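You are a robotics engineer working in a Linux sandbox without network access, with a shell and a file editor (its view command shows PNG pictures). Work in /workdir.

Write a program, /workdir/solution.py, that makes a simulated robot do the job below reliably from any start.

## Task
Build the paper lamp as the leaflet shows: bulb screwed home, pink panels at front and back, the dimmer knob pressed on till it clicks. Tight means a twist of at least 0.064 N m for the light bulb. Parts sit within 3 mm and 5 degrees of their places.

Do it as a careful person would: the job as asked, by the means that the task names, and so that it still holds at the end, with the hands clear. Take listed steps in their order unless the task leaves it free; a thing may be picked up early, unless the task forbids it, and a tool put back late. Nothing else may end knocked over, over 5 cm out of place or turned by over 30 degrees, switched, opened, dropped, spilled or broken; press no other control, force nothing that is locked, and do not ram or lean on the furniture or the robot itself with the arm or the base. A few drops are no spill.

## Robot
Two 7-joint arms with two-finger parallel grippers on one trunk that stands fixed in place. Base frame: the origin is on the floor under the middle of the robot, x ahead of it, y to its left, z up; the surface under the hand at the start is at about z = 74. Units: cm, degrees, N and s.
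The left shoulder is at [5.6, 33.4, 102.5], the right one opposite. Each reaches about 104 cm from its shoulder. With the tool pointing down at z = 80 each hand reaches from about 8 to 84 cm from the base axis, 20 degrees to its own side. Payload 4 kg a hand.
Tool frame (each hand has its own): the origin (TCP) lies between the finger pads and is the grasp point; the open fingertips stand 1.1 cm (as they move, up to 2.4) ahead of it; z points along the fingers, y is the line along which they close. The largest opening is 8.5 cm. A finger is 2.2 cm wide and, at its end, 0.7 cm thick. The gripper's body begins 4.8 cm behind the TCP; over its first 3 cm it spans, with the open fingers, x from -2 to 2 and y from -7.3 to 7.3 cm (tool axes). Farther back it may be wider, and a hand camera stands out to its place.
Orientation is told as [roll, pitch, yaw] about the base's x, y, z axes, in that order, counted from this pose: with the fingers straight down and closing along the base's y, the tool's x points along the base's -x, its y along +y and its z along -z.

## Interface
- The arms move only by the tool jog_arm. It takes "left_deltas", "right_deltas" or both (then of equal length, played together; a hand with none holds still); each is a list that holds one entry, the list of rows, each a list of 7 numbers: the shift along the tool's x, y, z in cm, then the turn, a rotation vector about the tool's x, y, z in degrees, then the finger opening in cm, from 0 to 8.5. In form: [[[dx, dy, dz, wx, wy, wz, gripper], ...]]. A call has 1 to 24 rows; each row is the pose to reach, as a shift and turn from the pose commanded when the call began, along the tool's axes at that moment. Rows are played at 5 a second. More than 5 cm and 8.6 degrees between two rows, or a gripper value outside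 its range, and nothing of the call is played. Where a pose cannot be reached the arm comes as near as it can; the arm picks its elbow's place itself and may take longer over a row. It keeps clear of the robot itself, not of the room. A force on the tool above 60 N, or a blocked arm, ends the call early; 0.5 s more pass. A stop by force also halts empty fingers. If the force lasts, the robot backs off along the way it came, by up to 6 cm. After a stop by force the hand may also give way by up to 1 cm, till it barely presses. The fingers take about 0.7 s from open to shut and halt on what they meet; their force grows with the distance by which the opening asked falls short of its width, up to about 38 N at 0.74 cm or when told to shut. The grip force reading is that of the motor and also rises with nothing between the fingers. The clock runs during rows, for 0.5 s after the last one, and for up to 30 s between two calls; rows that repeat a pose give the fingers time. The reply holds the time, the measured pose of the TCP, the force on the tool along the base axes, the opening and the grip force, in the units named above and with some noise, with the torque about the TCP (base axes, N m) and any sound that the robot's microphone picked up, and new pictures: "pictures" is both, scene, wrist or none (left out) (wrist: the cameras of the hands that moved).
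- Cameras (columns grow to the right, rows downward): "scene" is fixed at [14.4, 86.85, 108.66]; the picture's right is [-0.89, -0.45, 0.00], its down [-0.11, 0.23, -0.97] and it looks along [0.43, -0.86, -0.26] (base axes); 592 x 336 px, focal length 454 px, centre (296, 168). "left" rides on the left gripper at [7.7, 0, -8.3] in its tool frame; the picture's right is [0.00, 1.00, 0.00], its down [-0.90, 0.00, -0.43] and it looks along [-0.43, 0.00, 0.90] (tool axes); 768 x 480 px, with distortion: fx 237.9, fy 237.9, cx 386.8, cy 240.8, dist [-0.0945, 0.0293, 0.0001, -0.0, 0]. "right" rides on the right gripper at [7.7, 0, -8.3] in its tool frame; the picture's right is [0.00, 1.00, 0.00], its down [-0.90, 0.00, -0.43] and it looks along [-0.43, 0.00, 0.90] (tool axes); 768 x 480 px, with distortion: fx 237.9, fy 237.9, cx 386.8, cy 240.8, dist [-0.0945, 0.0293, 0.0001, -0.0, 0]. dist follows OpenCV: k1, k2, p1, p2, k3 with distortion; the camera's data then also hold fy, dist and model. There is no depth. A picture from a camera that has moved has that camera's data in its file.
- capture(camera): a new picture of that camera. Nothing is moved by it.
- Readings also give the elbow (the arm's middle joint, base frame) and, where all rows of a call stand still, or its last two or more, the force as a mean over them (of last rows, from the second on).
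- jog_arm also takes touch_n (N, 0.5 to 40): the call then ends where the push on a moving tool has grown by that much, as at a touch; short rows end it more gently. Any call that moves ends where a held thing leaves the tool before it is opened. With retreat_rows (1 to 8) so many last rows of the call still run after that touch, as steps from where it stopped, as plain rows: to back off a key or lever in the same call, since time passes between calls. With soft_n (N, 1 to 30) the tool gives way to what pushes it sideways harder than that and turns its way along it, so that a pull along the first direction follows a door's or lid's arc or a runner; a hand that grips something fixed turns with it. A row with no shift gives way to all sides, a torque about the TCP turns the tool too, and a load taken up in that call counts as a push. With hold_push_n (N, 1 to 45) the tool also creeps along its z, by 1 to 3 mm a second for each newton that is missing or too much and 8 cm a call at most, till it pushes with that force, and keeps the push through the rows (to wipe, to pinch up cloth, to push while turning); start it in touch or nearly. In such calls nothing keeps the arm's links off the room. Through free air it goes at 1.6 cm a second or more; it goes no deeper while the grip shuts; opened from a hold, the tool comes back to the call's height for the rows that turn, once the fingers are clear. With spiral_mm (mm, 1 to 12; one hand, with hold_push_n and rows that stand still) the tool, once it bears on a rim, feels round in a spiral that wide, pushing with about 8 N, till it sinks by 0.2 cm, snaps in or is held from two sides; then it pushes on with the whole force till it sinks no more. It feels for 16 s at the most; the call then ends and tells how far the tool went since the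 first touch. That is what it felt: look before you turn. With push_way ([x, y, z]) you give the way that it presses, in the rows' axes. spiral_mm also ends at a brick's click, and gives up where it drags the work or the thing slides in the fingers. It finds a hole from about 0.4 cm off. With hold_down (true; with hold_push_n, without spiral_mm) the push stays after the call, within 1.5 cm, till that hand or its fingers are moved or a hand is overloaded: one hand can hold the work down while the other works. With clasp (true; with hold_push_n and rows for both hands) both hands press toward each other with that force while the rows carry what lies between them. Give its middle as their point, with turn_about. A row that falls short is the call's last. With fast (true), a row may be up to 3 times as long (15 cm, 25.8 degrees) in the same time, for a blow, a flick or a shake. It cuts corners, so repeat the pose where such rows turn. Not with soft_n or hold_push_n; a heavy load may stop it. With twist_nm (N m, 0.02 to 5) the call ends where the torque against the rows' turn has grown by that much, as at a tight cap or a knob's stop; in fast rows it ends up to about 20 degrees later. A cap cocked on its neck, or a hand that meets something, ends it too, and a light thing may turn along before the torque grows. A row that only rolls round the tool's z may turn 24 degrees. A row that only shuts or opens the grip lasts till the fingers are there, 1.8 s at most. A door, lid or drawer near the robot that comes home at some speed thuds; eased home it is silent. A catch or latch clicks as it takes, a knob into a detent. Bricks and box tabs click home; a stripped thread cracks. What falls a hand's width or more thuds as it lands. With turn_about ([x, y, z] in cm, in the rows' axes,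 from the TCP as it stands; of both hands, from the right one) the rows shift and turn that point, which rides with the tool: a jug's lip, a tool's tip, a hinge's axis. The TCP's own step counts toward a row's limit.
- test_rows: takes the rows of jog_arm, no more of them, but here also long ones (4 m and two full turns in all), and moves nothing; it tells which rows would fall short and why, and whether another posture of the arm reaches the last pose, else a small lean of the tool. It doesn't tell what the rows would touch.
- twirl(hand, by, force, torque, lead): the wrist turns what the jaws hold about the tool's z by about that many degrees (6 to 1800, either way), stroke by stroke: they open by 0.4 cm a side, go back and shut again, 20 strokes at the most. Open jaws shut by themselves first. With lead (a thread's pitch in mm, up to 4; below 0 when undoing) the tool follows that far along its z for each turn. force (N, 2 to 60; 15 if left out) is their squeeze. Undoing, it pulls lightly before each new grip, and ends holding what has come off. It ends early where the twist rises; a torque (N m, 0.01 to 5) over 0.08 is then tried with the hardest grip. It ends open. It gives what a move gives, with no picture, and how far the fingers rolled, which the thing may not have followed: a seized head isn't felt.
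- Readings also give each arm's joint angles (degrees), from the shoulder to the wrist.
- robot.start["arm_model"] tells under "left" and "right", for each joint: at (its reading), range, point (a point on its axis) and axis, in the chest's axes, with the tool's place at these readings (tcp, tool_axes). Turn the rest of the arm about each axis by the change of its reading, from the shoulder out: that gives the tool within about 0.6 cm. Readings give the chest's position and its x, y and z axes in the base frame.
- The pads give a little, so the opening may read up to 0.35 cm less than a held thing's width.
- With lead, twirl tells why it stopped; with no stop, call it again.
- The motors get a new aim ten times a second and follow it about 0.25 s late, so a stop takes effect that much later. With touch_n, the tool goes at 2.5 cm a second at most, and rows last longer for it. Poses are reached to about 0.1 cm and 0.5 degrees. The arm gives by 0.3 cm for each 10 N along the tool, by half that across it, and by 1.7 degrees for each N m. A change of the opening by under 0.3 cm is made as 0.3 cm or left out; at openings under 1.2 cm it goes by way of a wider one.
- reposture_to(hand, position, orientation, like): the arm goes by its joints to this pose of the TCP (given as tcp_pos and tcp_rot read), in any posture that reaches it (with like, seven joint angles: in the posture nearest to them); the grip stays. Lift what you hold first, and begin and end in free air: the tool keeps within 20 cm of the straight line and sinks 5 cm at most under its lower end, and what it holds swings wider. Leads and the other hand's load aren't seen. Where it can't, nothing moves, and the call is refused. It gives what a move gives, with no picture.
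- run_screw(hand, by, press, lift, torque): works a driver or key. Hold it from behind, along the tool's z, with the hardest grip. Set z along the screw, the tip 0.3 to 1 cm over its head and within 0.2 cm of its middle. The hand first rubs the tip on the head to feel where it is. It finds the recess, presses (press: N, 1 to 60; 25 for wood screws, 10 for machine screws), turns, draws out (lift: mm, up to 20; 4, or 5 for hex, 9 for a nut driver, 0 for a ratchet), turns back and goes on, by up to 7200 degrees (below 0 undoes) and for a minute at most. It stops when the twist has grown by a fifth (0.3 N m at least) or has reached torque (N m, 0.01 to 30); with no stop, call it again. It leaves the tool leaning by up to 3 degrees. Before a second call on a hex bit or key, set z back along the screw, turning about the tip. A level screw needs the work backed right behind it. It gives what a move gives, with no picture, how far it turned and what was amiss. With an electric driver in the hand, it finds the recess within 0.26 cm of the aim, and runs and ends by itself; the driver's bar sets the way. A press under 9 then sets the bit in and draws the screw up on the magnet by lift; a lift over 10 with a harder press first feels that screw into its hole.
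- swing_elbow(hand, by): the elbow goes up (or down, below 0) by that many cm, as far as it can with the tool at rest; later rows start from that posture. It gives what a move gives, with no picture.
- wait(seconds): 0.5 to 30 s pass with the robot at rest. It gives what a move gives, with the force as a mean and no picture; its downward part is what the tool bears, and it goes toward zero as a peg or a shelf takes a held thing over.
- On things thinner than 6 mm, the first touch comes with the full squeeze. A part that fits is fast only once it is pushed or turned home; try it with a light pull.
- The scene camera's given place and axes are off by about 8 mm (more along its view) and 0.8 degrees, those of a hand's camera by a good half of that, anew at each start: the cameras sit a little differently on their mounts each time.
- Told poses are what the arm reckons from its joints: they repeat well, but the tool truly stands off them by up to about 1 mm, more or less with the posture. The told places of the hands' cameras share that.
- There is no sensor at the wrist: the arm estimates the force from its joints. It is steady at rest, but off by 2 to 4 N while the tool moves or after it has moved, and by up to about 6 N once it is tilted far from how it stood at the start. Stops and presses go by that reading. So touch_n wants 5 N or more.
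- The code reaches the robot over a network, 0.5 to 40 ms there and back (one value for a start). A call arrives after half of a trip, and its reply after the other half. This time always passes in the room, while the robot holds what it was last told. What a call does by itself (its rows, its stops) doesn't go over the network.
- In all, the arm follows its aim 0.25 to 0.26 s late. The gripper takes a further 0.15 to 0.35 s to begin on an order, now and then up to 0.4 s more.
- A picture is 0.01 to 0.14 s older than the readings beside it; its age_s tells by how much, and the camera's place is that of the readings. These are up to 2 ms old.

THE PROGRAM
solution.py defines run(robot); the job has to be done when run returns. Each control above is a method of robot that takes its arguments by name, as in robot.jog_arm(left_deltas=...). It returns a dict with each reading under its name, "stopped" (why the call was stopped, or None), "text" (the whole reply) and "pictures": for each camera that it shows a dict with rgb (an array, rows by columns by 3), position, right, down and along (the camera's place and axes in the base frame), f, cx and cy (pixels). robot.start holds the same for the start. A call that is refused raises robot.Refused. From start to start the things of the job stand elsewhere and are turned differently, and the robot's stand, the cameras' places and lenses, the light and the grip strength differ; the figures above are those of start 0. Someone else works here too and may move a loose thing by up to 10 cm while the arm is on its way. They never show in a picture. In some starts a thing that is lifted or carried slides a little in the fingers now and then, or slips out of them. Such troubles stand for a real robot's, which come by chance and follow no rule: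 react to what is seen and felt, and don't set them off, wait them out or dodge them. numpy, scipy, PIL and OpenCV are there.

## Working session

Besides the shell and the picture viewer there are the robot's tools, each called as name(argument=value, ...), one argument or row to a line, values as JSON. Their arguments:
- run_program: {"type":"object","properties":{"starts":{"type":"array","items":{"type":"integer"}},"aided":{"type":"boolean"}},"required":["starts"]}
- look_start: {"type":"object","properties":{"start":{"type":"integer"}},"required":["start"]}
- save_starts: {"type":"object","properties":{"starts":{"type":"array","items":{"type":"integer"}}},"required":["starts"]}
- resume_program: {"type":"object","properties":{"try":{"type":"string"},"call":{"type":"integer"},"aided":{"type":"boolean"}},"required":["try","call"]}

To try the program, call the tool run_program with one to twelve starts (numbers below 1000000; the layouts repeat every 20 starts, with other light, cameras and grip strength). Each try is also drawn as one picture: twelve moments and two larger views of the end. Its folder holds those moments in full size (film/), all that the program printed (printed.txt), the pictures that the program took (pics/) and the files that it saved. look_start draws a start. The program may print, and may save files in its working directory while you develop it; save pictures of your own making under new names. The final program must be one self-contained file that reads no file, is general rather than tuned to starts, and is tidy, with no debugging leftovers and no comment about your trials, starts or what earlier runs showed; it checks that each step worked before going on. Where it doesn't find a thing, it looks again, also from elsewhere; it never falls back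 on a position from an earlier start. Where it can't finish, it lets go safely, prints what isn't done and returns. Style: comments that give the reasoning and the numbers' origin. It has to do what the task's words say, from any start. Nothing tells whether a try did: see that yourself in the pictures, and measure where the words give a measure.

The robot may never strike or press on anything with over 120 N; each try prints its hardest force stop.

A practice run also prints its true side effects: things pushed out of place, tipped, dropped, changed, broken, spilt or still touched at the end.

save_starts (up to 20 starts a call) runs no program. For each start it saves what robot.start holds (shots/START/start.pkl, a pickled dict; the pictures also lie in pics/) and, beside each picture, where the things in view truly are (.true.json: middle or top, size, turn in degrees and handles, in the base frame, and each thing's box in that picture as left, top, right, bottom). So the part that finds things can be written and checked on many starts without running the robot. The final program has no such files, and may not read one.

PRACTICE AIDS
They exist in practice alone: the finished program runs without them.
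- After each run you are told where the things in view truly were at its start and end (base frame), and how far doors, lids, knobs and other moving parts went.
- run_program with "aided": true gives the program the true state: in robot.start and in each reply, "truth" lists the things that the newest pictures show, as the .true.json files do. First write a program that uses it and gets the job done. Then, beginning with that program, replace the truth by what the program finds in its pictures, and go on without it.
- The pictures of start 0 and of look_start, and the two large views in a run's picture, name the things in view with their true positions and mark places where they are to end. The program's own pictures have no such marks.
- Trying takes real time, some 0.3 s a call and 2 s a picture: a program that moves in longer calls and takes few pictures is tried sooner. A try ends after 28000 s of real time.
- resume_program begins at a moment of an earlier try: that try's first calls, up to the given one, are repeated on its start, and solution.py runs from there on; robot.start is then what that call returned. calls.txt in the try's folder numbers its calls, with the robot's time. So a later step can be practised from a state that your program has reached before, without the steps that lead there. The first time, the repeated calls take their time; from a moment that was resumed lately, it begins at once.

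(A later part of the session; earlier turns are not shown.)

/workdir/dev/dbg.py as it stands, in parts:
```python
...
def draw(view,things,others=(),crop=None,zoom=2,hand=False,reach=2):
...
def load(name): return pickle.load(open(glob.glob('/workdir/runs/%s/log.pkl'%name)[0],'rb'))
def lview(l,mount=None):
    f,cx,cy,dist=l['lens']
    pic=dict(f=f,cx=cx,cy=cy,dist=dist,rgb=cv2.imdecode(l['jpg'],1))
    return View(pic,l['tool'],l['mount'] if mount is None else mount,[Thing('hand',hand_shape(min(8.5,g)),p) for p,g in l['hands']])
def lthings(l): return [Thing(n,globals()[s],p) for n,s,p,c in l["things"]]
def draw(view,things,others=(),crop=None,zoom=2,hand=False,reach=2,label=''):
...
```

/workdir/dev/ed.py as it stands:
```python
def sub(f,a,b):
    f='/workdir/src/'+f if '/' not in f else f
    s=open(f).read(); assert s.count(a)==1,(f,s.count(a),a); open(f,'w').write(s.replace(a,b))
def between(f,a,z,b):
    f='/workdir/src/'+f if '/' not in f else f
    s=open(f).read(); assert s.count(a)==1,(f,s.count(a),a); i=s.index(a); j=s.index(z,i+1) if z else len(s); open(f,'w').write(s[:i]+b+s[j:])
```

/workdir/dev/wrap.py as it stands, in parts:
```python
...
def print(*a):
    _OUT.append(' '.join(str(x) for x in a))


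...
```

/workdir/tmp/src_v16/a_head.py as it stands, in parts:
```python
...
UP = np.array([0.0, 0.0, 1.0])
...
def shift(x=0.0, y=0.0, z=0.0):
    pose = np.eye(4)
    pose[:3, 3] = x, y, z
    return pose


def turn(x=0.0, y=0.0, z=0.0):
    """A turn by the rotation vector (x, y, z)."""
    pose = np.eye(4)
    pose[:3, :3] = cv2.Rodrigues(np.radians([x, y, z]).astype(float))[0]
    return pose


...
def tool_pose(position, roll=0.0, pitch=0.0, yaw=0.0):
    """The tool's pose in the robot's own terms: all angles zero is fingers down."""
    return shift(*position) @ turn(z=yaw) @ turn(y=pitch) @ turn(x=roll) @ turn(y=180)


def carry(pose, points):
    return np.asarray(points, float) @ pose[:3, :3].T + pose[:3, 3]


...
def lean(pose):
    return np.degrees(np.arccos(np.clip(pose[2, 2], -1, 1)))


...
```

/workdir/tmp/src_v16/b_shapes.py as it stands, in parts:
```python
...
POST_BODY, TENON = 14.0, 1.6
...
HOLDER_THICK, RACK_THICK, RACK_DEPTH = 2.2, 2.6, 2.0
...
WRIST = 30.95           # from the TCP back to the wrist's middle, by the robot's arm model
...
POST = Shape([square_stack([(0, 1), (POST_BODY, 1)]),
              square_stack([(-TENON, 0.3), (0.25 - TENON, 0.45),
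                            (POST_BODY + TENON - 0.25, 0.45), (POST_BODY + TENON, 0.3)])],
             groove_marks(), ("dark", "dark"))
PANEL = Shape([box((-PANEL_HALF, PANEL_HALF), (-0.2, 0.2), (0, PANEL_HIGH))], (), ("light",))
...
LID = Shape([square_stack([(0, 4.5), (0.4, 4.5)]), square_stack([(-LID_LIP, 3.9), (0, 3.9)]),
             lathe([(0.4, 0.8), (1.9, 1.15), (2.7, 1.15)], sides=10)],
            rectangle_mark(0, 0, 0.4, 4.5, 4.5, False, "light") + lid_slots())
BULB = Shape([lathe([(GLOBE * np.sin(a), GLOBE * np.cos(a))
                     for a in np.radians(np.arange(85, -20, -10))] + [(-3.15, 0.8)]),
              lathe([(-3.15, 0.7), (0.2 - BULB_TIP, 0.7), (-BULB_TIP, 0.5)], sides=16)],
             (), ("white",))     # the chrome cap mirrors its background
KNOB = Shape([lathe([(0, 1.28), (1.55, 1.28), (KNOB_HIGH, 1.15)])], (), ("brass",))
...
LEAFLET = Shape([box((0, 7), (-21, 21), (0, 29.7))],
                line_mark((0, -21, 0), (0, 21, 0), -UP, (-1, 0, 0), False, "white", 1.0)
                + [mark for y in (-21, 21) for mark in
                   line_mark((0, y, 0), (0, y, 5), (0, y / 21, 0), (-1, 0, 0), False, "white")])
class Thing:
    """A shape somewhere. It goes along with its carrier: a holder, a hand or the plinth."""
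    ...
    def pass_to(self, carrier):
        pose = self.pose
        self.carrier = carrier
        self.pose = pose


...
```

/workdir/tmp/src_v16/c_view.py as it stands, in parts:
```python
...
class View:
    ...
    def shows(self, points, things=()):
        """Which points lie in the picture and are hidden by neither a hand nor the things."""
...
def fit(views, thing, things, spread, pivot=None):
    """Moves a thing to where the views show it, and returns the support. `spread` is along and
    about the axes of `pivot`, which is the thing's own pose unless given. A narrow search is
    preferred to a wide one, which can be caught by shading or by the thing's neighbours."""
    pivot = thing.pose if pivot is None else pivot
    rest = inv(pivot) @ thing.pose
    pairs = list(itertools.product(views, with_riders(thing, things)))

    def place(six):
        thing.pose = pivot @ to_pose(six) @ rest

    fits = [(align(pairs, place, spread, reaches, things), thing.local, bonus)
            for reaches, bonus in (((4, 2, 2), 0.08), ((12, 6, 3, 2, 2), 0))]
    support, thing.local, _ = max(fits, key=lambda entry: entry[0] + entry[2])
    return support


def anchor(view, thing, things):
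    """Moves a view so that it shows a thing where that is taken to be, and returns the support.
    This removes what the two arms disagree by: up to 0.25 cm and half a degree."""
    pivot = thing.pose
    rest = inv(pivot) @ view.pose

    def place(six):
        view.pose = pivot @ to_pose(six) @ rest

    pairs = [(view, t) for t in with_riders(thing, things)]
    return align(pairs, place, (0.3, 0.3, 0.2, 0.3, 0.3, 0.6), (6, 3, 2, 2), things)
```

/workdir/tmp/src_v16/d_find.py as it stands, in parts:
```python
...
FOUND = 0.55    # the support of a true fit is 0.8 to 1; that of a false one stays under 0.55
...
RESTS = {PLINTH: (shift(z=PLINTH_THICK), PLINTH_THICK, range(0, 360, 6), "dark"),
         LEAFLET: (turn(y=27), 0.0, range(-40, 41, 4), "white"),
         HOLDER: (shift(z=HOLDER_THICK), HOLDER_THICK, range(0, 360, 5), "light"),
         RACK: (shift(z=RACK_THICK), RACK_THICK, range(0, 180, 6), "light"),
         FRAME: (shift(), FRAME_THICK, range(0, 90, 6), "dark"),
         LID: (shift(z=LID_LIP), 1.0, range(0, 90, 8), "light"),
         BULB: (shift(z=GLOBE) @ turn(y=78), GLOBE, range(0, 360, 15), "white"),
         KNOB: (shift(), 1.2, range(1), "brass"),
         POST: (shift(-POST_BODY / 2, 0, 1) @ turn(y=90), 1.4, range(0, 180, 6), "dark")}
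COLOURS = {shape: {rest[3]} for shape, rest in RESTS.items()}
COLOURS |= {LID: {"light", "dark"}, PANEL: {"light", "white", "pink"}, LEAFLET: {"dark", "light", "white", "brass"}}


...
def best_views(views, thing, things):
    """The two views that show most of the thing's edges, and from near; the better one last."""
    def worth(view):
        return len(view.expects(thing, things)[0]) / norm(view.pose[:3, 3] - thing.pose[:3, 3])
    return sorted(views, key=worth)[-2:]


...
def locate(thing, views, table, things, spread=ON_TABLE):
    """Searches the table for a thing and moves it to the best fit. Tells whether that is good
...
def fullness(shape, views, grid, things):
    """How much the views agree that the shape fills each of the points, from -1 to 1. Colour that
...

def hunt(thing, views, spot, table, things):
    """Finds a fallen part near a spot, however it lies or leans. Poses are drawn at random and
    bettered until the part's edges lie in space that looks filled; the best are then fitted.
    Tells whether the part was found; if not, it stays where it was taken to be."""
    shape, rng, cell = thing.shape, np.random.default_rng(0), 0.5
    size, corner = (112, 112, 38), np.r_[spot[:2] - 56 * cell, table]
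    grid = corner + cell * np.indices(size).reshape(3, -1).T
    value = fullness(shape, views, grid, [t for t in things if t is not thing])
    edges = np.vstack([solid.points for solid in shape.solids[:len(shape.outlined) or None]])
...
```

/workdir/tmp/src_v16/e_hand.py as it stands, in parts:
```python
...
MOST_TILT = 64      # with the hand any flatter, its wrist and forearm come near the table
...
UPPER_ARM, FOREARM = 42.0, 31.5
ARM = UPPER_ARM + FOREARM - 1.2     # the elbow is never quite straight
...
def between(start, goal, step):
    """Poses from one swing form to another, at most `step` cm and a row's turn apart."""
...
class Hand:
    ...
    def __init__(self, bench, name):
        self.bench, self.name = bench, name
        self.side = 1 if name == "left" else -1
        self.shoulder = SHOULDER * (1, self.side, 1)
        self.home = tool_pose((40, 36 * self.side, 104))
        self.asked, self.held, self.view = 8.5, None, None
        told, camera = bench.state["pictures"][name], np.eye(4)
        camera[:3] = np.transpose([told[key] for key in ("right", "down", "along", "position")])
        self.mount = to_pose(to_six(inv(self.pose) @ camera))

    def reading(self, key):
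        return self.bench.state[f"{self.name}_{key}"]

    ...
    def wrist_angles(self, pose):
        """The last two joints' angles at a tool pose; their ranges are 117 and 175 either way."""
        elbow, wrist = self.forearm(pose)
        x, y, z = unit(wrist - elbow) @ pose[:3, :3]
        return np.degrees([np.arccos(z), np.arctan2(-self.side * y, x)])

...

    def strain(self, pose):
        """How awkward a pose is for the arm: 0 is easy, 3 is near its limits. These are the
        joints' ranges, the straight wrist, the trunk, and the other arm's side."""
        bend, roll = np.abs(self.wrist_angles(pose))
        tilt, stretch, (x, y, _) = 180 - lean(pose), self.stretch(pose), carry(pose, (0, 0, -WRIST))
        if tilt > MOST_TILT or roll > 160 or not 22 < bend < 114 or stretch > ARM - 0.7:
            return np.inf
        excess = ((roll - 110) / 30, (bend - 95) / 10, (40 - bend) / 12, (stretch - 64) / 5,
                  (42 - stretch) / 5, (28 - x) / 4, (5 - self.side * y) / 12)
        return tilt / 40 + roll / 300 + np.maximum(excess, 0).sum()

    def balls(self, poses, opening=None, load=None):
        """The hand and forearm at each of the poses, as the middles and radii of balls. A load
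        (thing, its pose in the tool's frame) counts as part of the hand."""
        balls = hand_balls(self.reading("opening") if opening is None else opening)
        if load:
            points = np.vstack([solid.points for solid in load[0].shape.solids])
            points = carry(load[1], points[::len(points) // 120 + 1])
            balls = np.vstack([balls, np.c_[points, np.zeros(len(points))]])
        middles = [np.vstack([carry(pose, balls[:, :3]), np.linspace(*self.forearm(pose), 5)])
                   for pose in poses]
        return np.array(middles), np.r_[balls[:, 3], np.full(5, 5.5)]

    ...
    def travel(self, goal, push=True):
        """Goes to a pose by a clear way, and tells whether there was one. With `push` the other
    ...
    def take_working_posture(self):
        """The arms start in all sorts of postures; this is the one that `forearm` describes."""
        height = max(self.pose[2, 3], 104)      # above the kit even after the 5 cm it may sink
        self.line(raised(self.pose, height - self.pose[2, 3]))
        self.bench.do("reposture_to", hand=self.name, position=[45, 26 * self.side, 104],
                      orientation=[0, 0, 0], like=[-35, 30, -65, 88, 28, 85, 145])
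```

```bash
cd /workdir && for s in 100 101 103 104 106 108 110 113; do echo "-- $s"; grep -A12 "^DROP .*panel" runs/017_start$s/debug.txt | grep -e "^DROP" -e TRUTH | cut -c1-330 | sed -e 's/ path .*//' -e 's/  */ /g'; done | head -70
```

```text
-- 100
DROP pink panel 0 [ 64.86 -29.74 74.6 0.04 -0.01 172.89] hand [ 60.44 -11.1 100.36 -0.95 -14.87 -182.54]
TRUTH [('pink lamp panel', (63.5, -39.8, 81.5), -7.0, 2), ('pink lamp panel', (69.0, -16.9, 74.2), -53.0, 90), ('white lamp panel', (62.8, -44.7, 81.5), -7.0, 1), ('white lamp panel', (64.1, -34.8, 81.5), -7.0, 2)]
DROP white panel 0 [ 62.89 -44.44 74.57 0.06 0.03 172.91] hand [ 62.31 -40.05 103.16 -1.78 -14.99 -186.41]
TRUTH [('pink lamp panel', (63.5, -39.5, 81.5), -7.0, 0), ('pink lamp panel', (69.0, -16.9, 74.2), -53.0, 90), ('white lamp panel', (62.9, -44.4, 81.5), -8.0, 0), ('white lamp panel', (64.1, -34.8, 81.5), -7.0, 2)]
DROP pink panel 1 [ 63.53 -39.51 74.53 0.07 0.07 172.9 ] hand [ 62.89 -35.11 103. -1.7 -14.7 -186.21]
TRUTH [('pink lamp panel', (63.6, -39.1, 81.5), -7.0, 4), ('pink lamp panel', (69.0, -16.9, 74.2), -53.0, 90), ('white lamp panel', (62.9, -44.5, 81.5), -8.0, 0), ('white lamp panel', (64.1, -34.8, 81.5), -7.0, 3)]
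-- 101
DROP pink panel 1 [ 59.9 -29.97 74.39 -0.01 0.06 149.34] hand [ 53.35 -13.1 99.22 -0.12 -0.07 -193.8 ]
DROP pink panel 1 [ 54.98 -38.39 74.45 -0. 0.04 149.98] hand [ 47.14 -30.13 94.4 0.28 -0.12 -202.8 ]
TRUTH [('pink lamp panel', (40.9, -30.8, 78.6), -28.0, 90), ('pink lamp panel', (60.6, -14.7, 74.2), -23.0, 90), ('white lamp panel', (52.6, -42.4, 81.5), -30.0, 2), ('white lamp panel', (57.4, -34.2, 81.5), -30.0, 2)]
DROP white panel 1 [ 57.44 -34.12 74.43 -0. 0.08 150.23] hand [ 52.29 -15.18 99.31 0.19 -0.05 -193.3 ]
TRUTH [('pink lamp panel', (40.9, -30.8, 78.6), -28.0, 90), ('pink lamp panel', (60.6, -14.7, 74.2), -23.0, 90), ('white lamp panel', (48.3, -16.5, 75.9), 60.0, 84), ('white lamp panel', (52.6, -42.4, 81.5), -30.0, 2)]
-- 103
DROP pink panel 1 [ 65.01 -31.9 74.51 0.04 0.07 156.56] hand [ 57.46 -15. 100.4 0.1 -0.01 -188.6 ]
TRUTH [('pink lamp panel', (50.5, -19.7, 76.0), 81.0, 87), ('pink lamp panel', (60.9, -41.1, 81.5), -24.0, 2), ('white lamp panel', (59.1, -45.3, 81.5), -24.0, 2), ('white lamp panel', (62.9, -36.6, 81.5), -24.0, 2)]
DROP white panel 1 [ 62.94 -36.54 74.52 0.03 0.07 157.03] hand [ 57.36 -18.9 99.38 -0.05 -0.3 -190.2 ]
TRUTH [('pink lamp panel', (50.3, -20.2, 75.9), 82.0, 88), ('pink lamp panel', (60.9, -41.2, 81.5), -23.0, 2), ('white lamp panel', (55.5, -19.3, 76.7), 31.0, 75), ('white lamp panel', (59.1, -45.4, 81.5), -23.0, 3)]
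DROP pink panel 0 [ 60.79 -40.94 74.47 -0.01 0.07 157. ] hand [ 56.33 -20.83 99.3 -0.25 -0.26 -189.7 ]
TRUTH [('pink lamp panel', (50.3, -20.2, 75.9), 82.0, 88), ('pink lamp panel', (63.0, -31.3, 76.8), -21.0, 90), ('white lamp panel', (55.5, -19.3, 76.7), 31.0, 75), ('white lamp panel', (59.1, -45.4, 81.5), -23.0, 3)]
-- 104
DROP white panel 0 [ 59.31 -35.06 74.5 -0.02 0. 174.03] hand [ 58.54 -31.15 103.06 -0.13 -0.29 -185.4 ]
TRUTH [('pink lamp panel', (59.9, -30.0, 81.5), -6.0, 2), ('pink lamp panel', (60.9, -20.0, 81.5), -6.0, 2), ('white lamp panel', (59.5, -35.0, 81.5), -6.0, 2), ('white lamp panel', (60.4, -25.0, 81.5), -6.0, 2)]
DROP white panel 1 [ 60.31 -25.36 74.46 -0.05 0.02 174.95] hand [ 59.1 -21.12 103.23 0.18 -0.21 -184.2 ]
TRUTH [('pink lamp panel', (59.9, -30.1, 81.5), -5.0, 2), ('pink lamp panel', (60.8, -20.2, 81.5), -5.0, 2), ('white lamp panel', (59.5, -35.1, 81.5), -5.0, 2), ('white lamp panel', (60.2, -25.3, 81.6), -5.0, 0)]
DROP pink panel 0 [ 60.73 -20.69 74.5 -0.06 0.04 175.13] hand [ 55.14 -5.85 101.72 -0. -0.1 -181.6 ]
TRUTH [('pink lamp panel', (59.7, -9.3, 76.8), -1.0, 90), ('pink lamp panel', (59.8, -30.7, 81.5), -5.0, 0), ('white lamp panel', (59.6, -35.3, 81.5), -5.0, 4), ('white lamp panel', (60.1, -26.0, 81.5), -5.0, 3)]
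-- 106
DROP pink panel 1 [ 53.57 -40.26 74.42 0. -0. 176.44] hand [ 52.71 -35.94 103.05 -0.02 -0.3 -182.9 ]
TRUTH [('pink lamp panel', (53.5, -40.3, 81.5), -3.0, 0), ('pink lamp panel', (54.2, -30.6, 81.5), -4.0, 2), ('white lamp panel', (53.3, -45.1, 81.5), -4.0, 2), ('white lamp panel', (53.9, -35.6, 81.5), -4.0, 2)]
DROP pink panel 0 [ 54.14 -30.66 74.45 -0. -0.01 176.57] hand [ 48.94 -13.25 103.55 -0.1 -0.1 -180.7 ]
TRUTH [('pink lamp panel', (53.4, -40.9, 81.5), -4.0, 3), ('pink lamp panel', (60.6, -17.8, 77.2), -39.0, 104), ('white lamp panel', (53.2, -45.8, 81.5), -4.0, 1), ('white lamp panel', (53.9, -35.9, 81.5), -4.0, 2)]
DROP white panel 1 [ 53.19 -45.33 74.43 0.01 0.03 176.01] hand [ 52.59 -41.56 102.97 -0.1 0.01 -183.6 ]
TRUTH [('pink lamp panel', (53.5, -40.9, 81.5), -4.0, 4), ('pink lamp panel', (60.6, -17.8, 77.2), -39.0, 104), ('white lamp panel', (53.3, -45.7, 81.5), -4.0, 2), ('white lamp panel', (53.9, -35.7, 81.5), -4.0, 2)]
-- 108
DROP white panel 1 [ 58.13 -26.85 74.47 0.01 -0.02 -172.47] hand [ 56.81 -22.86 103.02 0.13 -0.29 -173.4 ]
TRUTH [('pink lamp panel', (57.5, -22.0, 81.5), 8.0, 2), ('pink lamp panel', (58.7, -31.5, 81.5), 8.0, 2), ('white lamp panel', (58.1, -26.7, 81.6), 8.0, 1), ('white lamp panel', (59.4, -36.5, 81.5), 8.0, 2)]
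DROP pink panel 1 [ 58.76 -31.64 74.51 0.03 -0.02 -172.43] hand [ 58.8 -31.55 104.19 -0.11 0.09 -172.6 ]
TRUTH [('pink lamp panel', (57.5, -22.0, 81.5), 7.0, 2), ('pink lamp panel', (59.0, -34.3, 82.9), 6.0, 27), ('white lamp panel', (58.1, -26.7, 81.5), 7.0, 0), ('white lamp panel', (59.5, -37.0, 81.5), 7.0, 4)]
DROP pink panel 0 [ 57.58 -22.02 74.55 0.03 -0.01 -172.7 ] hand [ 51.58 -4.91 100.29 1.77 -37.96 2.53]
TRUTH [('pink lamp panel', (59.1, -34.5, 82.9), 7.0, 27), ('pink lamp panel', (62.6, -10.4, 74.2), -58.0, 90), ('white lamp panel', (58.0, -27.0, 81.5), 8.0, 0), ('white lamp panel', (59.5, -37.2, 81.5), 8.0, 4)]
-- 110
DROP white panel 0 [ 58.61 -28.78 74.64 -0. -0.02 170.22] hand [ 57.87 -24.5 103.24 0. 0. -188.6 ]
TRUTH [('pink lamp panel', (57.8, -33.4, 81.5), -10.0, 2), ('pink lamp panel', (59.5, -24.0, 81.5), -10.0, 2), ('white lamp panel', (57.0, -38.3, 81.5), -10.0, 2), ('white lamp panel', (58.7, -28.8, 81.6), -10.0, 0)]
DROP white panel 1 [ 56.95 -38.32 74.61 0.01 0.01 170.57] hand [ 56.57 -34.01 103.1 -2.49 -14.59 -188.54]
TRUTH [('pink lamp panel', (57.9, -33.3, 81.5), -9.0, 2), ('pink lamp panel', (59.4, -23.9, 81.5), -9.0, 2), ('white lamp panel', (58.8, -28.6, 81.6), -9.0, 0), ('white lamp panel', (72.0, -32.9, 74.2), -83.0, 90)]
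DROP pink panel 1 [ 59.39 -24.01 74.65 0. 0.06 170.87] hand [ 55.19 -5.76 100.61 -0.9 -15.57 -183.3 ]
TRUTH [('pink lamp panel', (57.8, -33.9, 81.5), -9.0, 0), ('pink lamp panel', (66.1, -11.1, 74.2), -77.0, 90), ('white lamp panel', (58.7, -28.5, 81.5), -9.0, 4), ('white lamp panel', (72.0, -32.9, 74.2), -83.0, 90)]
-- 113
DROP white panel 1 [ 64.73 -39.51 74.42 -0. -0.05 -152.93] hand [ 63.53 -35.59 102.88 0.08 -0.18 -155.6 ]
TRUTH [('pink lamp panel', (57.9, -26.0, 81.5), 27.0, 1), ('pink lamp panel', (62.4, -34.9, 81.5), 27.0, 2), ('white lamp panel', (60.2, -30.5, 81.5), 27.0, 1), ('white lamp panel', (68.2, -46.3, 75.7), 27.0, 103)]
DROP pink panel 1 [ 58.09 -26.45 74.44 0. -0.05 -153.03] hand [ 54.37 -7.35 101.6 -0. 0. -172.2 ]
TRUTH [('pink lamp panel', (62.5, -35.0, 81.5), 27.0, 2), ('pink lamp panel', (66.2, -10.1, 75.7), -45.0, 98), ('white lamp panel', (60.4, -31.1, 81.5), 27.0, 2), ('white lamp panel', (68.3, -46.4, 75.7), 27.0, 103)]
DROP white panel 1 [ 60.3 -30.91 74.4 -0. -0.07 -152.84] hand [ 55.79 -11.51 100.16 0.12 -0.08 -169.5 ]
TRUTH [('pink lamp panel', (62.5, -35.1, 81.5), 27.0, 3), ('pink lamp panel', (67.2, -9.6, 75.7), -41.0, 91), ('white lamp panel', (66.2, -11.7, 76.0), -24.0, 86), ('white lamp panel', (68.4, -46.4, 75.7), 27.0, 103)]
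```

```bash
cd /workdir && cat > tmp/e.py <<'EOF'
exec(open('/workdir/dev/ed.py').read())
# --- shoulder wind-up
sub('e_hand.py','''        self.home = tool_pose((40, 36 * self.side, 104))
''','''        self.home = tool_pose((46, 38 * self.side, 104), yaw=120 * self.side)
''')
between('e_hand.py','    def strain(self, pose):','    def balls(','''    def strain(self, pose):
        """How awkward a pose is for the arm: 0 is easy, 3 is near its limits. These are the
        joints' ranges, the straight wrist, the trunk, the other arm's side, and a wrist so near
        and high that the upper arm passes the vertical, which spins the shoulder round."""
        bend, roll = np.abs(self.wrist_angles(pose))
        tilt, stretch, wrist = 180 - lean(pose), self.stretch(pose), carry(pose, (0, 0, -WRIST))
        overhead = norm(wrist - self.shoulder - UPPER_ARM * UP) - FOREARM
        if (tilt > MOST_TILT or roll > 160 or not 22 < bend < 114 or stretch > ARM - 0.7
                or overhead < 1.5):
            return np.inf
        excess = ((roll - 110) / 30, (bend - 95) / 10, (40 - bend) / 12, (stretch - 64) / 5,
                  (42 - stretch) / 5, (28 - wrist[0]) / 4, (5 - self.side * wrist[1]) / 12,
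                  (8 - overhead) / 4)
        return tilt / 40 + roll / 300 + np.maximum(excess, 0).sum()

''')
sub('e_hand.py','''                      orientation=[0, 0, 0], like=[-35, 30, -65, 88, 28, 85, 145])
''','''                      orientation=[0, 0, 0], like=[-35, 30, -65, 88, 28, 85, 145])

    def unwind(self):
        """Puts the arm back in its working posture if the shoulder has wound up toward its stop."""
        first, second = self.reading("joint angles")[:2]
        if abs(first) > 110 or second < 0:
            for hand in (self.other, self):
                hand.travel(hand.home)
            self.take_working_posture()
''')
EOF
python3 tmp/e.py; grep -h " look " runs/016_*/debug.txt | python3 -c "
import sys,re
import numpy as np
R=[np.array(re.findall(r'q \[([^\]]*)\]',l)[0].split(),float) for l in sys.stdin]
R=np.array(R);print(len(R),R.min(0),R.max(0),(R[:,1]<0).mean(),(abs(R[:,0])>110).mean())
"; cat dev/t9.py
```

```text
481 [ -66.    0.  -93.   41.  -62.   18. -124.] [ 70.  80.  36. 130.  84. 100. 161.] 0.0 0.0
exec(open('/workdir/dev/dbg.py').read())
import json,time
class R:
    Refused=Exception
    def __init__(s,st): s.start=st
def world(s):
    st=pickle.load(open(f'/workdir/shots/{s}/start.pkl','rb'));b=Bench(R(st));T={}
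    for f in glob.glob(f'/workdir/shots/{s}/pics/*.true.json'):
        for t in json.load(open(f))['things']: T[(t['name'],tuple(t['centre']))]=t
    pan=[t for t in T.values() if 'lamp panel' in t['name']]
    for t in T.values():
        n=t['name'];x,y,z=t['centre'];a=t['yaw']
        if 'plinth' in n: b.plinth.pose=shift(x+2,y,76.6)
        elif 'post holder' in n: b.holder.pose=shift(x,y,76.2)@turn(z=a)
        elif 'frame' in n: b.frame.pose=shift(x,y,74)@turn(z=a)
        elif 'lid' in n: b.lid.pose=shift(x,y,74.6)@turn(z=a)
        elif 'knob' in n: b.knob.pose=shift(x,y,74)
        elif 'bulb' in n and t['tilt']>50: b.bulb.pose=shift(x,y,z)@turn(z=a)@turn(y=78)@shift(z=1.45);b.bulb.local[2,3]=75.75
        elif 'bulb' in n: b.bulb.pose=shift(x,y,z+1.45)
    c=np.mean([p['centre'] for p in pan],0);b.rack.pose=shift(c[0],c[1],76.6)@turn(z=pan[0]['yaw']-90)
    b.panels=[b.panels[i] for i in (1,3,0,2)]
    b.things=[b.plinth,b.holder,b.rack,b.frame,b.lid,b.knob,b.bulb]+b.posts+b.panels
    return b
if __name__=='__main__':
  for s in eval(sys.argv[1]):
    b=world(s);posts=sorted(b.posts,key=lambda post:norm((post.pose-b.plinth.pose)[:2,3]))
    jobs=[(b.bulb,shift(z=5.55)),(b.knob,shift(SHAFT_X,0,.15))]+[(p,shift(a*5.2,c*5.2)) for p,(a,c) in zip(posts,CORNERS)]+list(zip(b.panels,[shift(0,POST_PITCH),shift(0,-POST_PITCH),shift(POST_PITCH)@turn(z=90),shift(-POST_PITCH)@turn(z=90)]))+[(b.frame,shift(z=14)),(b.lid,shift(z=15.2))]
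    o=[];t0=time.time()
    for p,seat in jobs:
        tr=Transfer(b,p,seat,b.plinth);op=tr.options();txt='NONE'
        for k,(c,h,g,an) in enumerate(op[:40]):
            take,put=p.pose@g,b.plinth.pose@seat@turn(z=an)@g
            r1=h.route(h.swing_at(h.home),raised(take,APPROACH),p.kind.opening)
            r2=h.route(h.swing_at(raised(take,LIFT)),raised(put,tr.hover),p.kind.width,(p,inv(g)))
            if r1 is not None and r2 is not None:
                a,z=h.swing_at(take),h.swing_at(put)
                txt='%s%.1f/%.0f,%.0f%s'%(h.name[0],c,norm(a[3:5]),norm(z[3:5]),'#%d'%k if k else '');break
        o.append(txt);p.carrier,p.local=b.plinth,seat
    print(s,' '.join(o),'%.0fs'%(time.time()-t0),flush=True)
```

```bash
cd /workdir && cat > tmp/e.py <<'EOF'
exec(open('/workdir/dev/ed.py').read())
import re
# ---------------------------------------------------------------- c_view: fit from many starts
sub('c_view.py','''def anchor(view, thing, things):''','''def fit_from(starts, views, thing, things, spread, pivot=None, enough=0.65):
    """Fits a thing from one pose after another until the support is enough. Leaves it at the
    best fit and returns that support."""
    best = (0.0, thing.local)
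    for thing.pose in starts:
        fitted = fit(views, thing, things, spread, pivot), thing.local
        best = max(best, fitted, key=lambda entry: entry[0])
        if best[0] > enough:
            break
    support, thing.local = best
    return support


def anchor(view, thing, things):''')

# ---------------------------------------------------------------- d_find
sub('d_find.py','''         KNOB: (shift(), 1.2, range(1), "brass"),
         POST: (shift(-POST_BODY / 2, 0, 1) @ turn(y=90), 1.4, range(0, 180, 6), "dark")}
COLOURS = {shape: {rest[3]} for shape, rest in RESTS.items()}
COLOURS |= {LID: {"light", "dark"}, PANEL: {"light", "white", "pink"}, LEAFLET: {"dark", "light", "white", "brass"}}
''','''         KNOB: (shift(), 1.2, range(1), "brass")}
# All the colours that each thing shows.
COLOURS = {**{shape: {rest[3]} for shape, rest in RESTS.items()},
           POST: {"dark"}, LID: {"light", "dark"}, PANEL: {"light", "white", "pink"},
           LEAFLET: {"dark", "light", "white", "brass"}}
''')
between('d_find.py','def hunt(thing, views, spot, table, things):',None,'''def filled_poses(shape, views, spot, table, things):
    """Poses of a fallen shape near a spot, the likeliest first. They are drawn at random and
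    bettered until the shape's edges lie in space that looks filled."""
    rng, cell = np.random.default_rng(0), 0.5
    size, corner = (112, 112, 38), np.r_[spot[:2] - 56 * cell, table]
    grid = corner + cell * np.indices(size).reshape(3, -1).T
    value = fullness(shape, views, grid, things)
    edges = np.vstack([solid.points for solid in shape.solids[:len(shape.outlined) or None]])
    edges = 0.95 * (rng.permutation(edges)[:80] - shape.middle)

    def score(places, turns):
        points = places[:, None] + edges @ turns.as_matrix().transpose(0, 2, 1)
        return map_coordinates(value.reshape(size), np.moveaxis(points - corner, -1, 0) / cell,
                               order=1, mode="grid-constant", cval=-1).mean(1)

    weights = np.maximum(value, 1e-3) ** 3
    places = rng.choice(grid, 20000, p=weights / weights.sum())
    # Posts and panels land any way up, the other parts nearly as they rest on the table.
    rest, tumble = (RESTS[shape][0], 0.1) if shape in RESTS else (np.eye(4), 2.0)
    turns = (Rotation.from_rotvec(rng.uniform(0, 2 * np.pi, (len(places), 1)) * UP)
             * Rotation.from_rotvec(rng.normal(0, tumble, places.shape))
             * Rotation.from_matrix(rest[:3, :3]))
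    scores = score(places, turns)
    for count, step in zip(np.geomspace(2000, 60, 70).astype(int), np.geomspace(1.5, 0.1, 70)):
        kept = np.argsort(-scores)[:count]
        places, turns, scores = places[kept], turns[kept], scores[kept]
        new_places = places + rng.normal(0, step, (count, 3))
        new_turns = Rotation.from_rotvec(rng.normal(0, step / shape.radius, (count, 3))) * turns
        new_scores = score(new_places, new_turns)
        better = new_scores > scores
        places[better], scores[better] = new_places[better], new_scores[better]
        turns = Rotation.from_quat(np.where(better[:, None], new_turns.as_quat(), turns.as_quat()))
    for index in np.argsort(-scores)[::6]:
        pose = shift(*places[index]) @ turn(*turns[index].as_rotvec(degrees=True))
        if shape not in RESTS and pose[2, 2] < 0:       # their two ends are alike
            pose = pose @ turn(x=180)
        yield pose @ shift(*-shape.middle)


def poses_in_slot(slot):
    """How a part may stand that has dropped onto its slot: in it, maybe slid along it, or on its
    rim, where a panel leans on its neighbour by about 25 degrees."""
    return [slot @ shift(slide, 0, height) @ turn(x=tilt)
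            for height, tilt in ((0, 0), (RACK_DEPTH, 0), (RACK_DEPTH, 25), (RACK_DEPTH, -25))
            for slide in (0, -0.8, 0.8)]


def locate_among(poses, thing, views, things):
    """Tells whether the views together show a thing, which may stand or lean anyhow, near one
    of the poses. If they do not, it stays where it was taken to be."""
    before = thing.carrier, thing.local
    thing.pass_to(None)
    found = fit_from(poses, views, thing, things, (0.7, 0.7, 0.7, 8, 8, 8), enough=0.8) >= FOUND
    if not found:
        thing.carrier, thing.local = before
    return found
''')
sub('c_view.py','''    """Moves a thing to where the views show it, and returns the support. `spread` is along and
    about the axes of `pivot`, which is the thing's own pose unless given. A narrow search is
    preferred to a wide one, which can be caught by shading or by the thing's neighbours."""
''','''    """Moves a thing to where the views show it, and returns the support. `spread` is along and
    about the axes of `pivot`, which is the thing's own pose unless given. A narrow search is
    preferred to a wide one, which can be caught by shading or by the thing's neighbours."""
''')
EOF
python3 tmp/e.py
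cat > dev/h1.py <<'EOF'
exec(open('/workdir/dev/dbg.py').read())
import time
SH={'post':POST,'panel':PANEL,'knob':KNOB,'lid':LID,'bulb':BULB}
_ff=fit_from;SUP=[]
def fit_from(*a,**k):
    SUP.append(_ff(*a,**k));return SUP[-1]
for s in eval(sys.argv[1]):
    L=load(f'017_start{s}');D=pickle.load(open(f'runs/017_start{s}/drops.pkl','rb'));fallen=[];prev=[];ims=[]
    for k,d in enumerate(D):
        key=d['name'].split()[-1];ls=L[d['first']:d['last']]
        seen={(tuple(x['centre']),x['yaw'],x['tilt']) for l in ls for x in l['truth'] if key in x['name'] and 'holder' not in x['name']}
        V=[lview(l) for l in ls];O=lthings(ls[0])+fallen
        t=Thing(key,SH[key],d['origin']);t0=time.time();T=O+[t];SUP.clear()
        slot=d['origin'][2,3]>77 or key in('post','panel')
        how=('slot' if slot and locate_among(poses_in_slot(d['origin']),t,V,T) else 'table' if t.shape in RESTS and locate(t,V,d['table'],T)
             else 'hunt' if locate_among(filled_poses(t.shape,V,d['at'][:3,3],d['table'],O),t,V,T) else None)
        c=carry(t.pose,t.shape.middle);x=min(seen,key=lambda x:norm(x[0]-c)) if seen else ((0,0,0),0,0)
        known=min([norm(carry(o.pose,o.shape.middle)-x[0]) for o in O if o.shape is t.shape]+[99])
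        print(s,k,key,how,np.array(SUP),'err %.2f'%norm(x[0]-c),'tilt %.0f true %.0f'%(lean(t.pose),x[2]),'z %.1f'%x[0][2],'KNOWN' if known<1 else '','%.0fs'%(time.time()-t0),flush=True)
        if how: fallen.append(t)
        v=best_views(V,t,T)[-1];ims.append(draw(v,[t],T,crop=(320,320),zoom=2 if key in('knob','bulb','lid') else 1.5,label=f'{s} {k} {how}'))
    pickle.dump(ims,open(f'tmp/h{s}.pkl','wb'))
EOF
export OMP_NUM_THREADS=1 OPENBLAS_NUM_THREADS=1; (timeout 570 python3 dev/h1.py "100,108,104,110" > tmp/p0.txt 2>&1 &) ; timeout 570 python3 dev/h1.py "101,106,103,113" > tmp/p1.txt 2>&1; cat tmp/p0.txt tmp/p1.txt
```

```text
100 0 knob table [] err 0.17 tilt 0 true 0 z 74.8  1s
100 1 lid table [] err 0.11 tilt 0 true 0 z 75.6  1s
100 2 panel hunt [0.46 0.87] err 0.06 tilt 89 true 90 z 74.2  12s
100 3 panel slot [0.88] err 0.13 tilt 1 true 0 z 81.5  0s
100 4 panel slot [0.81] err 0.08 tilt 4 true 4 z 81.5  0s
100 5 post slot [0.91] err 0.10 tilt 0 true 0 z 83.2  0s
100 6 post hunt [0.13 0.64] err 0.17 tilt 82 true 84 z 78.0  15s
108 0 knob table [] err 0.12 tilt 0 true 0 z 74.8  1s
108 1 lid table [] err 0.72 tilt 0 true 7 z 76.3  1s
108 2 bulb table [] err 0.08 tilt 78 true 78 z 75.4  1s
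108 3 panel slot [0.8] err 0.08 tilt 1 true 1 z 81.6  2s
108 4 panel slot [0.8] err 0.12 tilt 26 true 27 z 82.9  2s
108 5 panel hunt [0.47 0.93] err 0.09 tilt 91 true 90 z 74.2  13s
108 6 post hunt [0.08 0.81] err 0.05 tilt 80 true 100 z 76.3  10s
108 7 post hunt [0.08 0.79] err 0.09 tilt 91 true 90 z 75.0  15s
104 0 knob table [] err 0.74 tilt 0 true 90 z 75.3  1s
104 1 bulb table [] err 0.12 tilt 78 true 78 z 75.4  1s
104 2 panel slot [0.87] err 0.04 tilt 2 true 2 z 81.5  0s
104 3 panel slot [0.83] err 0.09 tilt 1 true 0 z 81.6  0s
104 4 panel hunt [0.45 0.96] err 0.07 tilt 90 true 90 z 76.8  14s
104 5 post hunt [0.1  0.77] err 0.09 tilt 90 true 90 z 75.0  16s
104 6 post None [0.18 0.26] err 5.14 tilt 0 true 0 z 83.2 KNOWN 13s
110 0 knob table [] err 0.07 tilt 0 true 0 z 74.8  1s
110 1 lid table [] err 0.07 tilt 0 true 0 z 75.6  2s
110 2 bulb table [] err 0.44 tilt 78 true 97 z 75.9  1s
110 3 panel slot [0.83] err 0.15 tilt 1 true 0 z 81.6  0s
110 4 panel hunt [0.49 0.78] err 0.07 tilt 92 true 90 z 74.2  11s
110 5 panel hunt [0.31 0.9 ] err 0.09 tilt 89 true 90 z 74.2  15s
110 6 post None [0.15 0.15] err 5.23 tilt 0 true 0 z 83.2 KNOWN 15s
110 7 post hunt [0.14 0.82] err 0.10 tilt 90 true 90 z 77.2  17s
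101 0 knob table [] err 0.07 tilt 0 true 0 z 74.8  1s
101 1 bulb table [] err 0.08 tilt 78 true 78 z 75.4  1s
101 2 panel hunt [0.48 0.86] err 0.10 tilt 89 true 90 z 74.2  13s
101 3 panel hunt [0.49 0.71] err 0.09 tilt 90 true 90 z 78.6  15s
101 4 panel hunt [0.29 0.96] err 0.05 tilt 84 true 84 z 75.9  11s
101 5 post hunt [0.14 0.86] err 0.05 tilt 90 true 90 z 77.2  10s
101 6 post hunt [0.1  0.81] err 0.14 tilt 78 true 102 z 76.6  9s
106 0 knob table [] err 0.19 tilt 0 true 0 z 74.8  1s
106 1 lid table [] err 0.14 tilt 0 true 0 z 75.6  2s
106 2 bulb table [] err 0.15 tilt 78 true 78 z 75.4  2s
106 3 panel slot [0.82] err 0.15 tilt 1 true 0 z 81.5  0s
106 4 panel hunt [0.51 0.87] err 0.10 tilt 76 true 104 z 77.2  13s
106 5 panel slot [0.85] err 0.15 tilt 2 true 2 z 81.5  0s
106 6 post hunt [0.06 0.77] err 0.14 tilt 90 true 90 z 75.0  14s
106 7 post hunt [0.15 0.81] err 0.16 tilt 90 true 90 z 75.0  14s
103 0 knob table [] err 0.11 tilt 0 true 0 z 74.8  1s
103 1 lid table [] err 0.19 tilt 0 true 0 z 75.6  1s
103 2 bulb table [0.04] err 0.08 tilt 78 true 78 z 75.4  3s
103 3 panel hunt [0.42 0.73] err 0.06 tilt 93 true 87 z 76.0  16s
103 4 panel hunt [0.34 0.87] err 0.14 tilt 75 true 75 z 76.7  11s
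103 5 panel hunt [0.44 0.75] err 0.05 tilt 90 true 90 z 76.8  14s
103 6 post hunt [0.14 0.79] err 0.22 tilt 1 true 0 z 82.6  15s
103 7 post hunt [0.07 0.6 ] err 0.44 tilt 89 true 90 z 75.0  14s
113 0 knob table [] err 0.19 tilt 0 true 0 z 74.8  0s
113 1 lid table [] err 1.05 tilt 0 true 9 z 76.4  1s
113 2 bulb table [] err 0.23 tilt 78 true 78 z 75.4  1s
113 3 panel None [0.46 0.  ] err 5.16 tilt 0 true 2 z 81.5 KNOWN 13s
113 4 panel hunt [0.4  0.93] err 0.14 tilt 82 true 98 z 75.7  11s
113 5 panel hunt [0.29 0.81] err 0.22 tilt 76 true 103 z 75.7  12s
113 6 post hunt [0.11 0.81] err 0.05 tilt 90 true 90 z 75.0  13s
113 7 post hunt [0.06 0.63] err 0.14 tilt 88 true 92 z 76.2  15s
```

```bash
cd /workdir && for s in 104 110; do echo "-- $s"; grep -A14 "^DROP post" runs/017_start$s/debug.txt | grep -e "^DROP" -e TRUTH | cut -c1-330 | sed -e 's/ path .*//' -e 's/  */ /g'; done; grep -i -e "heard" -e thud runs/017_start104/debug.txt | tail -5 | cut -c1-200; ls runs/017_start104
```

```text
-- 104
DROP post 0 [ 67.37 28.96 76.19 0.04 0.24 -88.63] hand [ 59.12 21.47 93.3 0.41 -0.11 120. ]
TRUTH [('grooved post', (56.3, 17.6, 75.0), 169.0, 90), ('grooved post', (67.5, 23.7, 83.2), -89.0, 0), ('grooved post', (67.7, 18.5, 83.2), -89.0, 0), ('grooved post', (67.8, 13.3, 83.2), -89.0, 0)]
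DROP post 1 [ 67.7 18.56 76.15 -0.03 -0.01 -88.6 ] hand [ 59.71 15.26 93.36 0.1 -0.17 119.9 ]
TRUTH [('grooved post', (56.3, 17.6, 75.0), 169.0, 90), ('grooved post', (59.5, 18.8, 82.6), -71.0, 0), ('grooved post', (67.5, 23.7, 83.2), -89.0, 0), ('grooved post', (67.8, 13.3, 83.2), -89.0, 0)]
-- 110
DROP post 1 [ 67.54 10.79 76.02 -0.01 0.15 -87.33] hand [ 63.22 8.25 93.33 0.15 0.28 132.4 ]
TRUTH [('grooved post', (56.5, 9.1, 77.1), 90.0, 108), ('grooved post', (66.9, 26.4, 83.2), -88.0, 0), ('grooved post', (67.1, 21.2, 83.2), -88.0, 0), ('grooved post', (67.3, 16.0, 83.2), -88.0, 0)]
DROP post 0 [ 67.33 16.03 76.06 -0.02 0.05 -87.63] hand [ 63.17 11.16 93.36 0.2 -0.22 132.8 ]
TRUTH [('grooved post', (56.5, 9.1, 77.1), 90.0, 108), ('grooved post', (66.9, 26.4, 83.2), -88.0, 0), ('grooved post', (67.1, 21.2, 83.2), -88.0, 0), ('grooved post', (69.3, 3.4, 77.2), -84.0, 90)]
   [193 235s jog_arm] ['heard: thud']
calls.txt
debug.txt
drops.pkl
film
film.png
log.pkl
pics
printed.txt
solution.py
```

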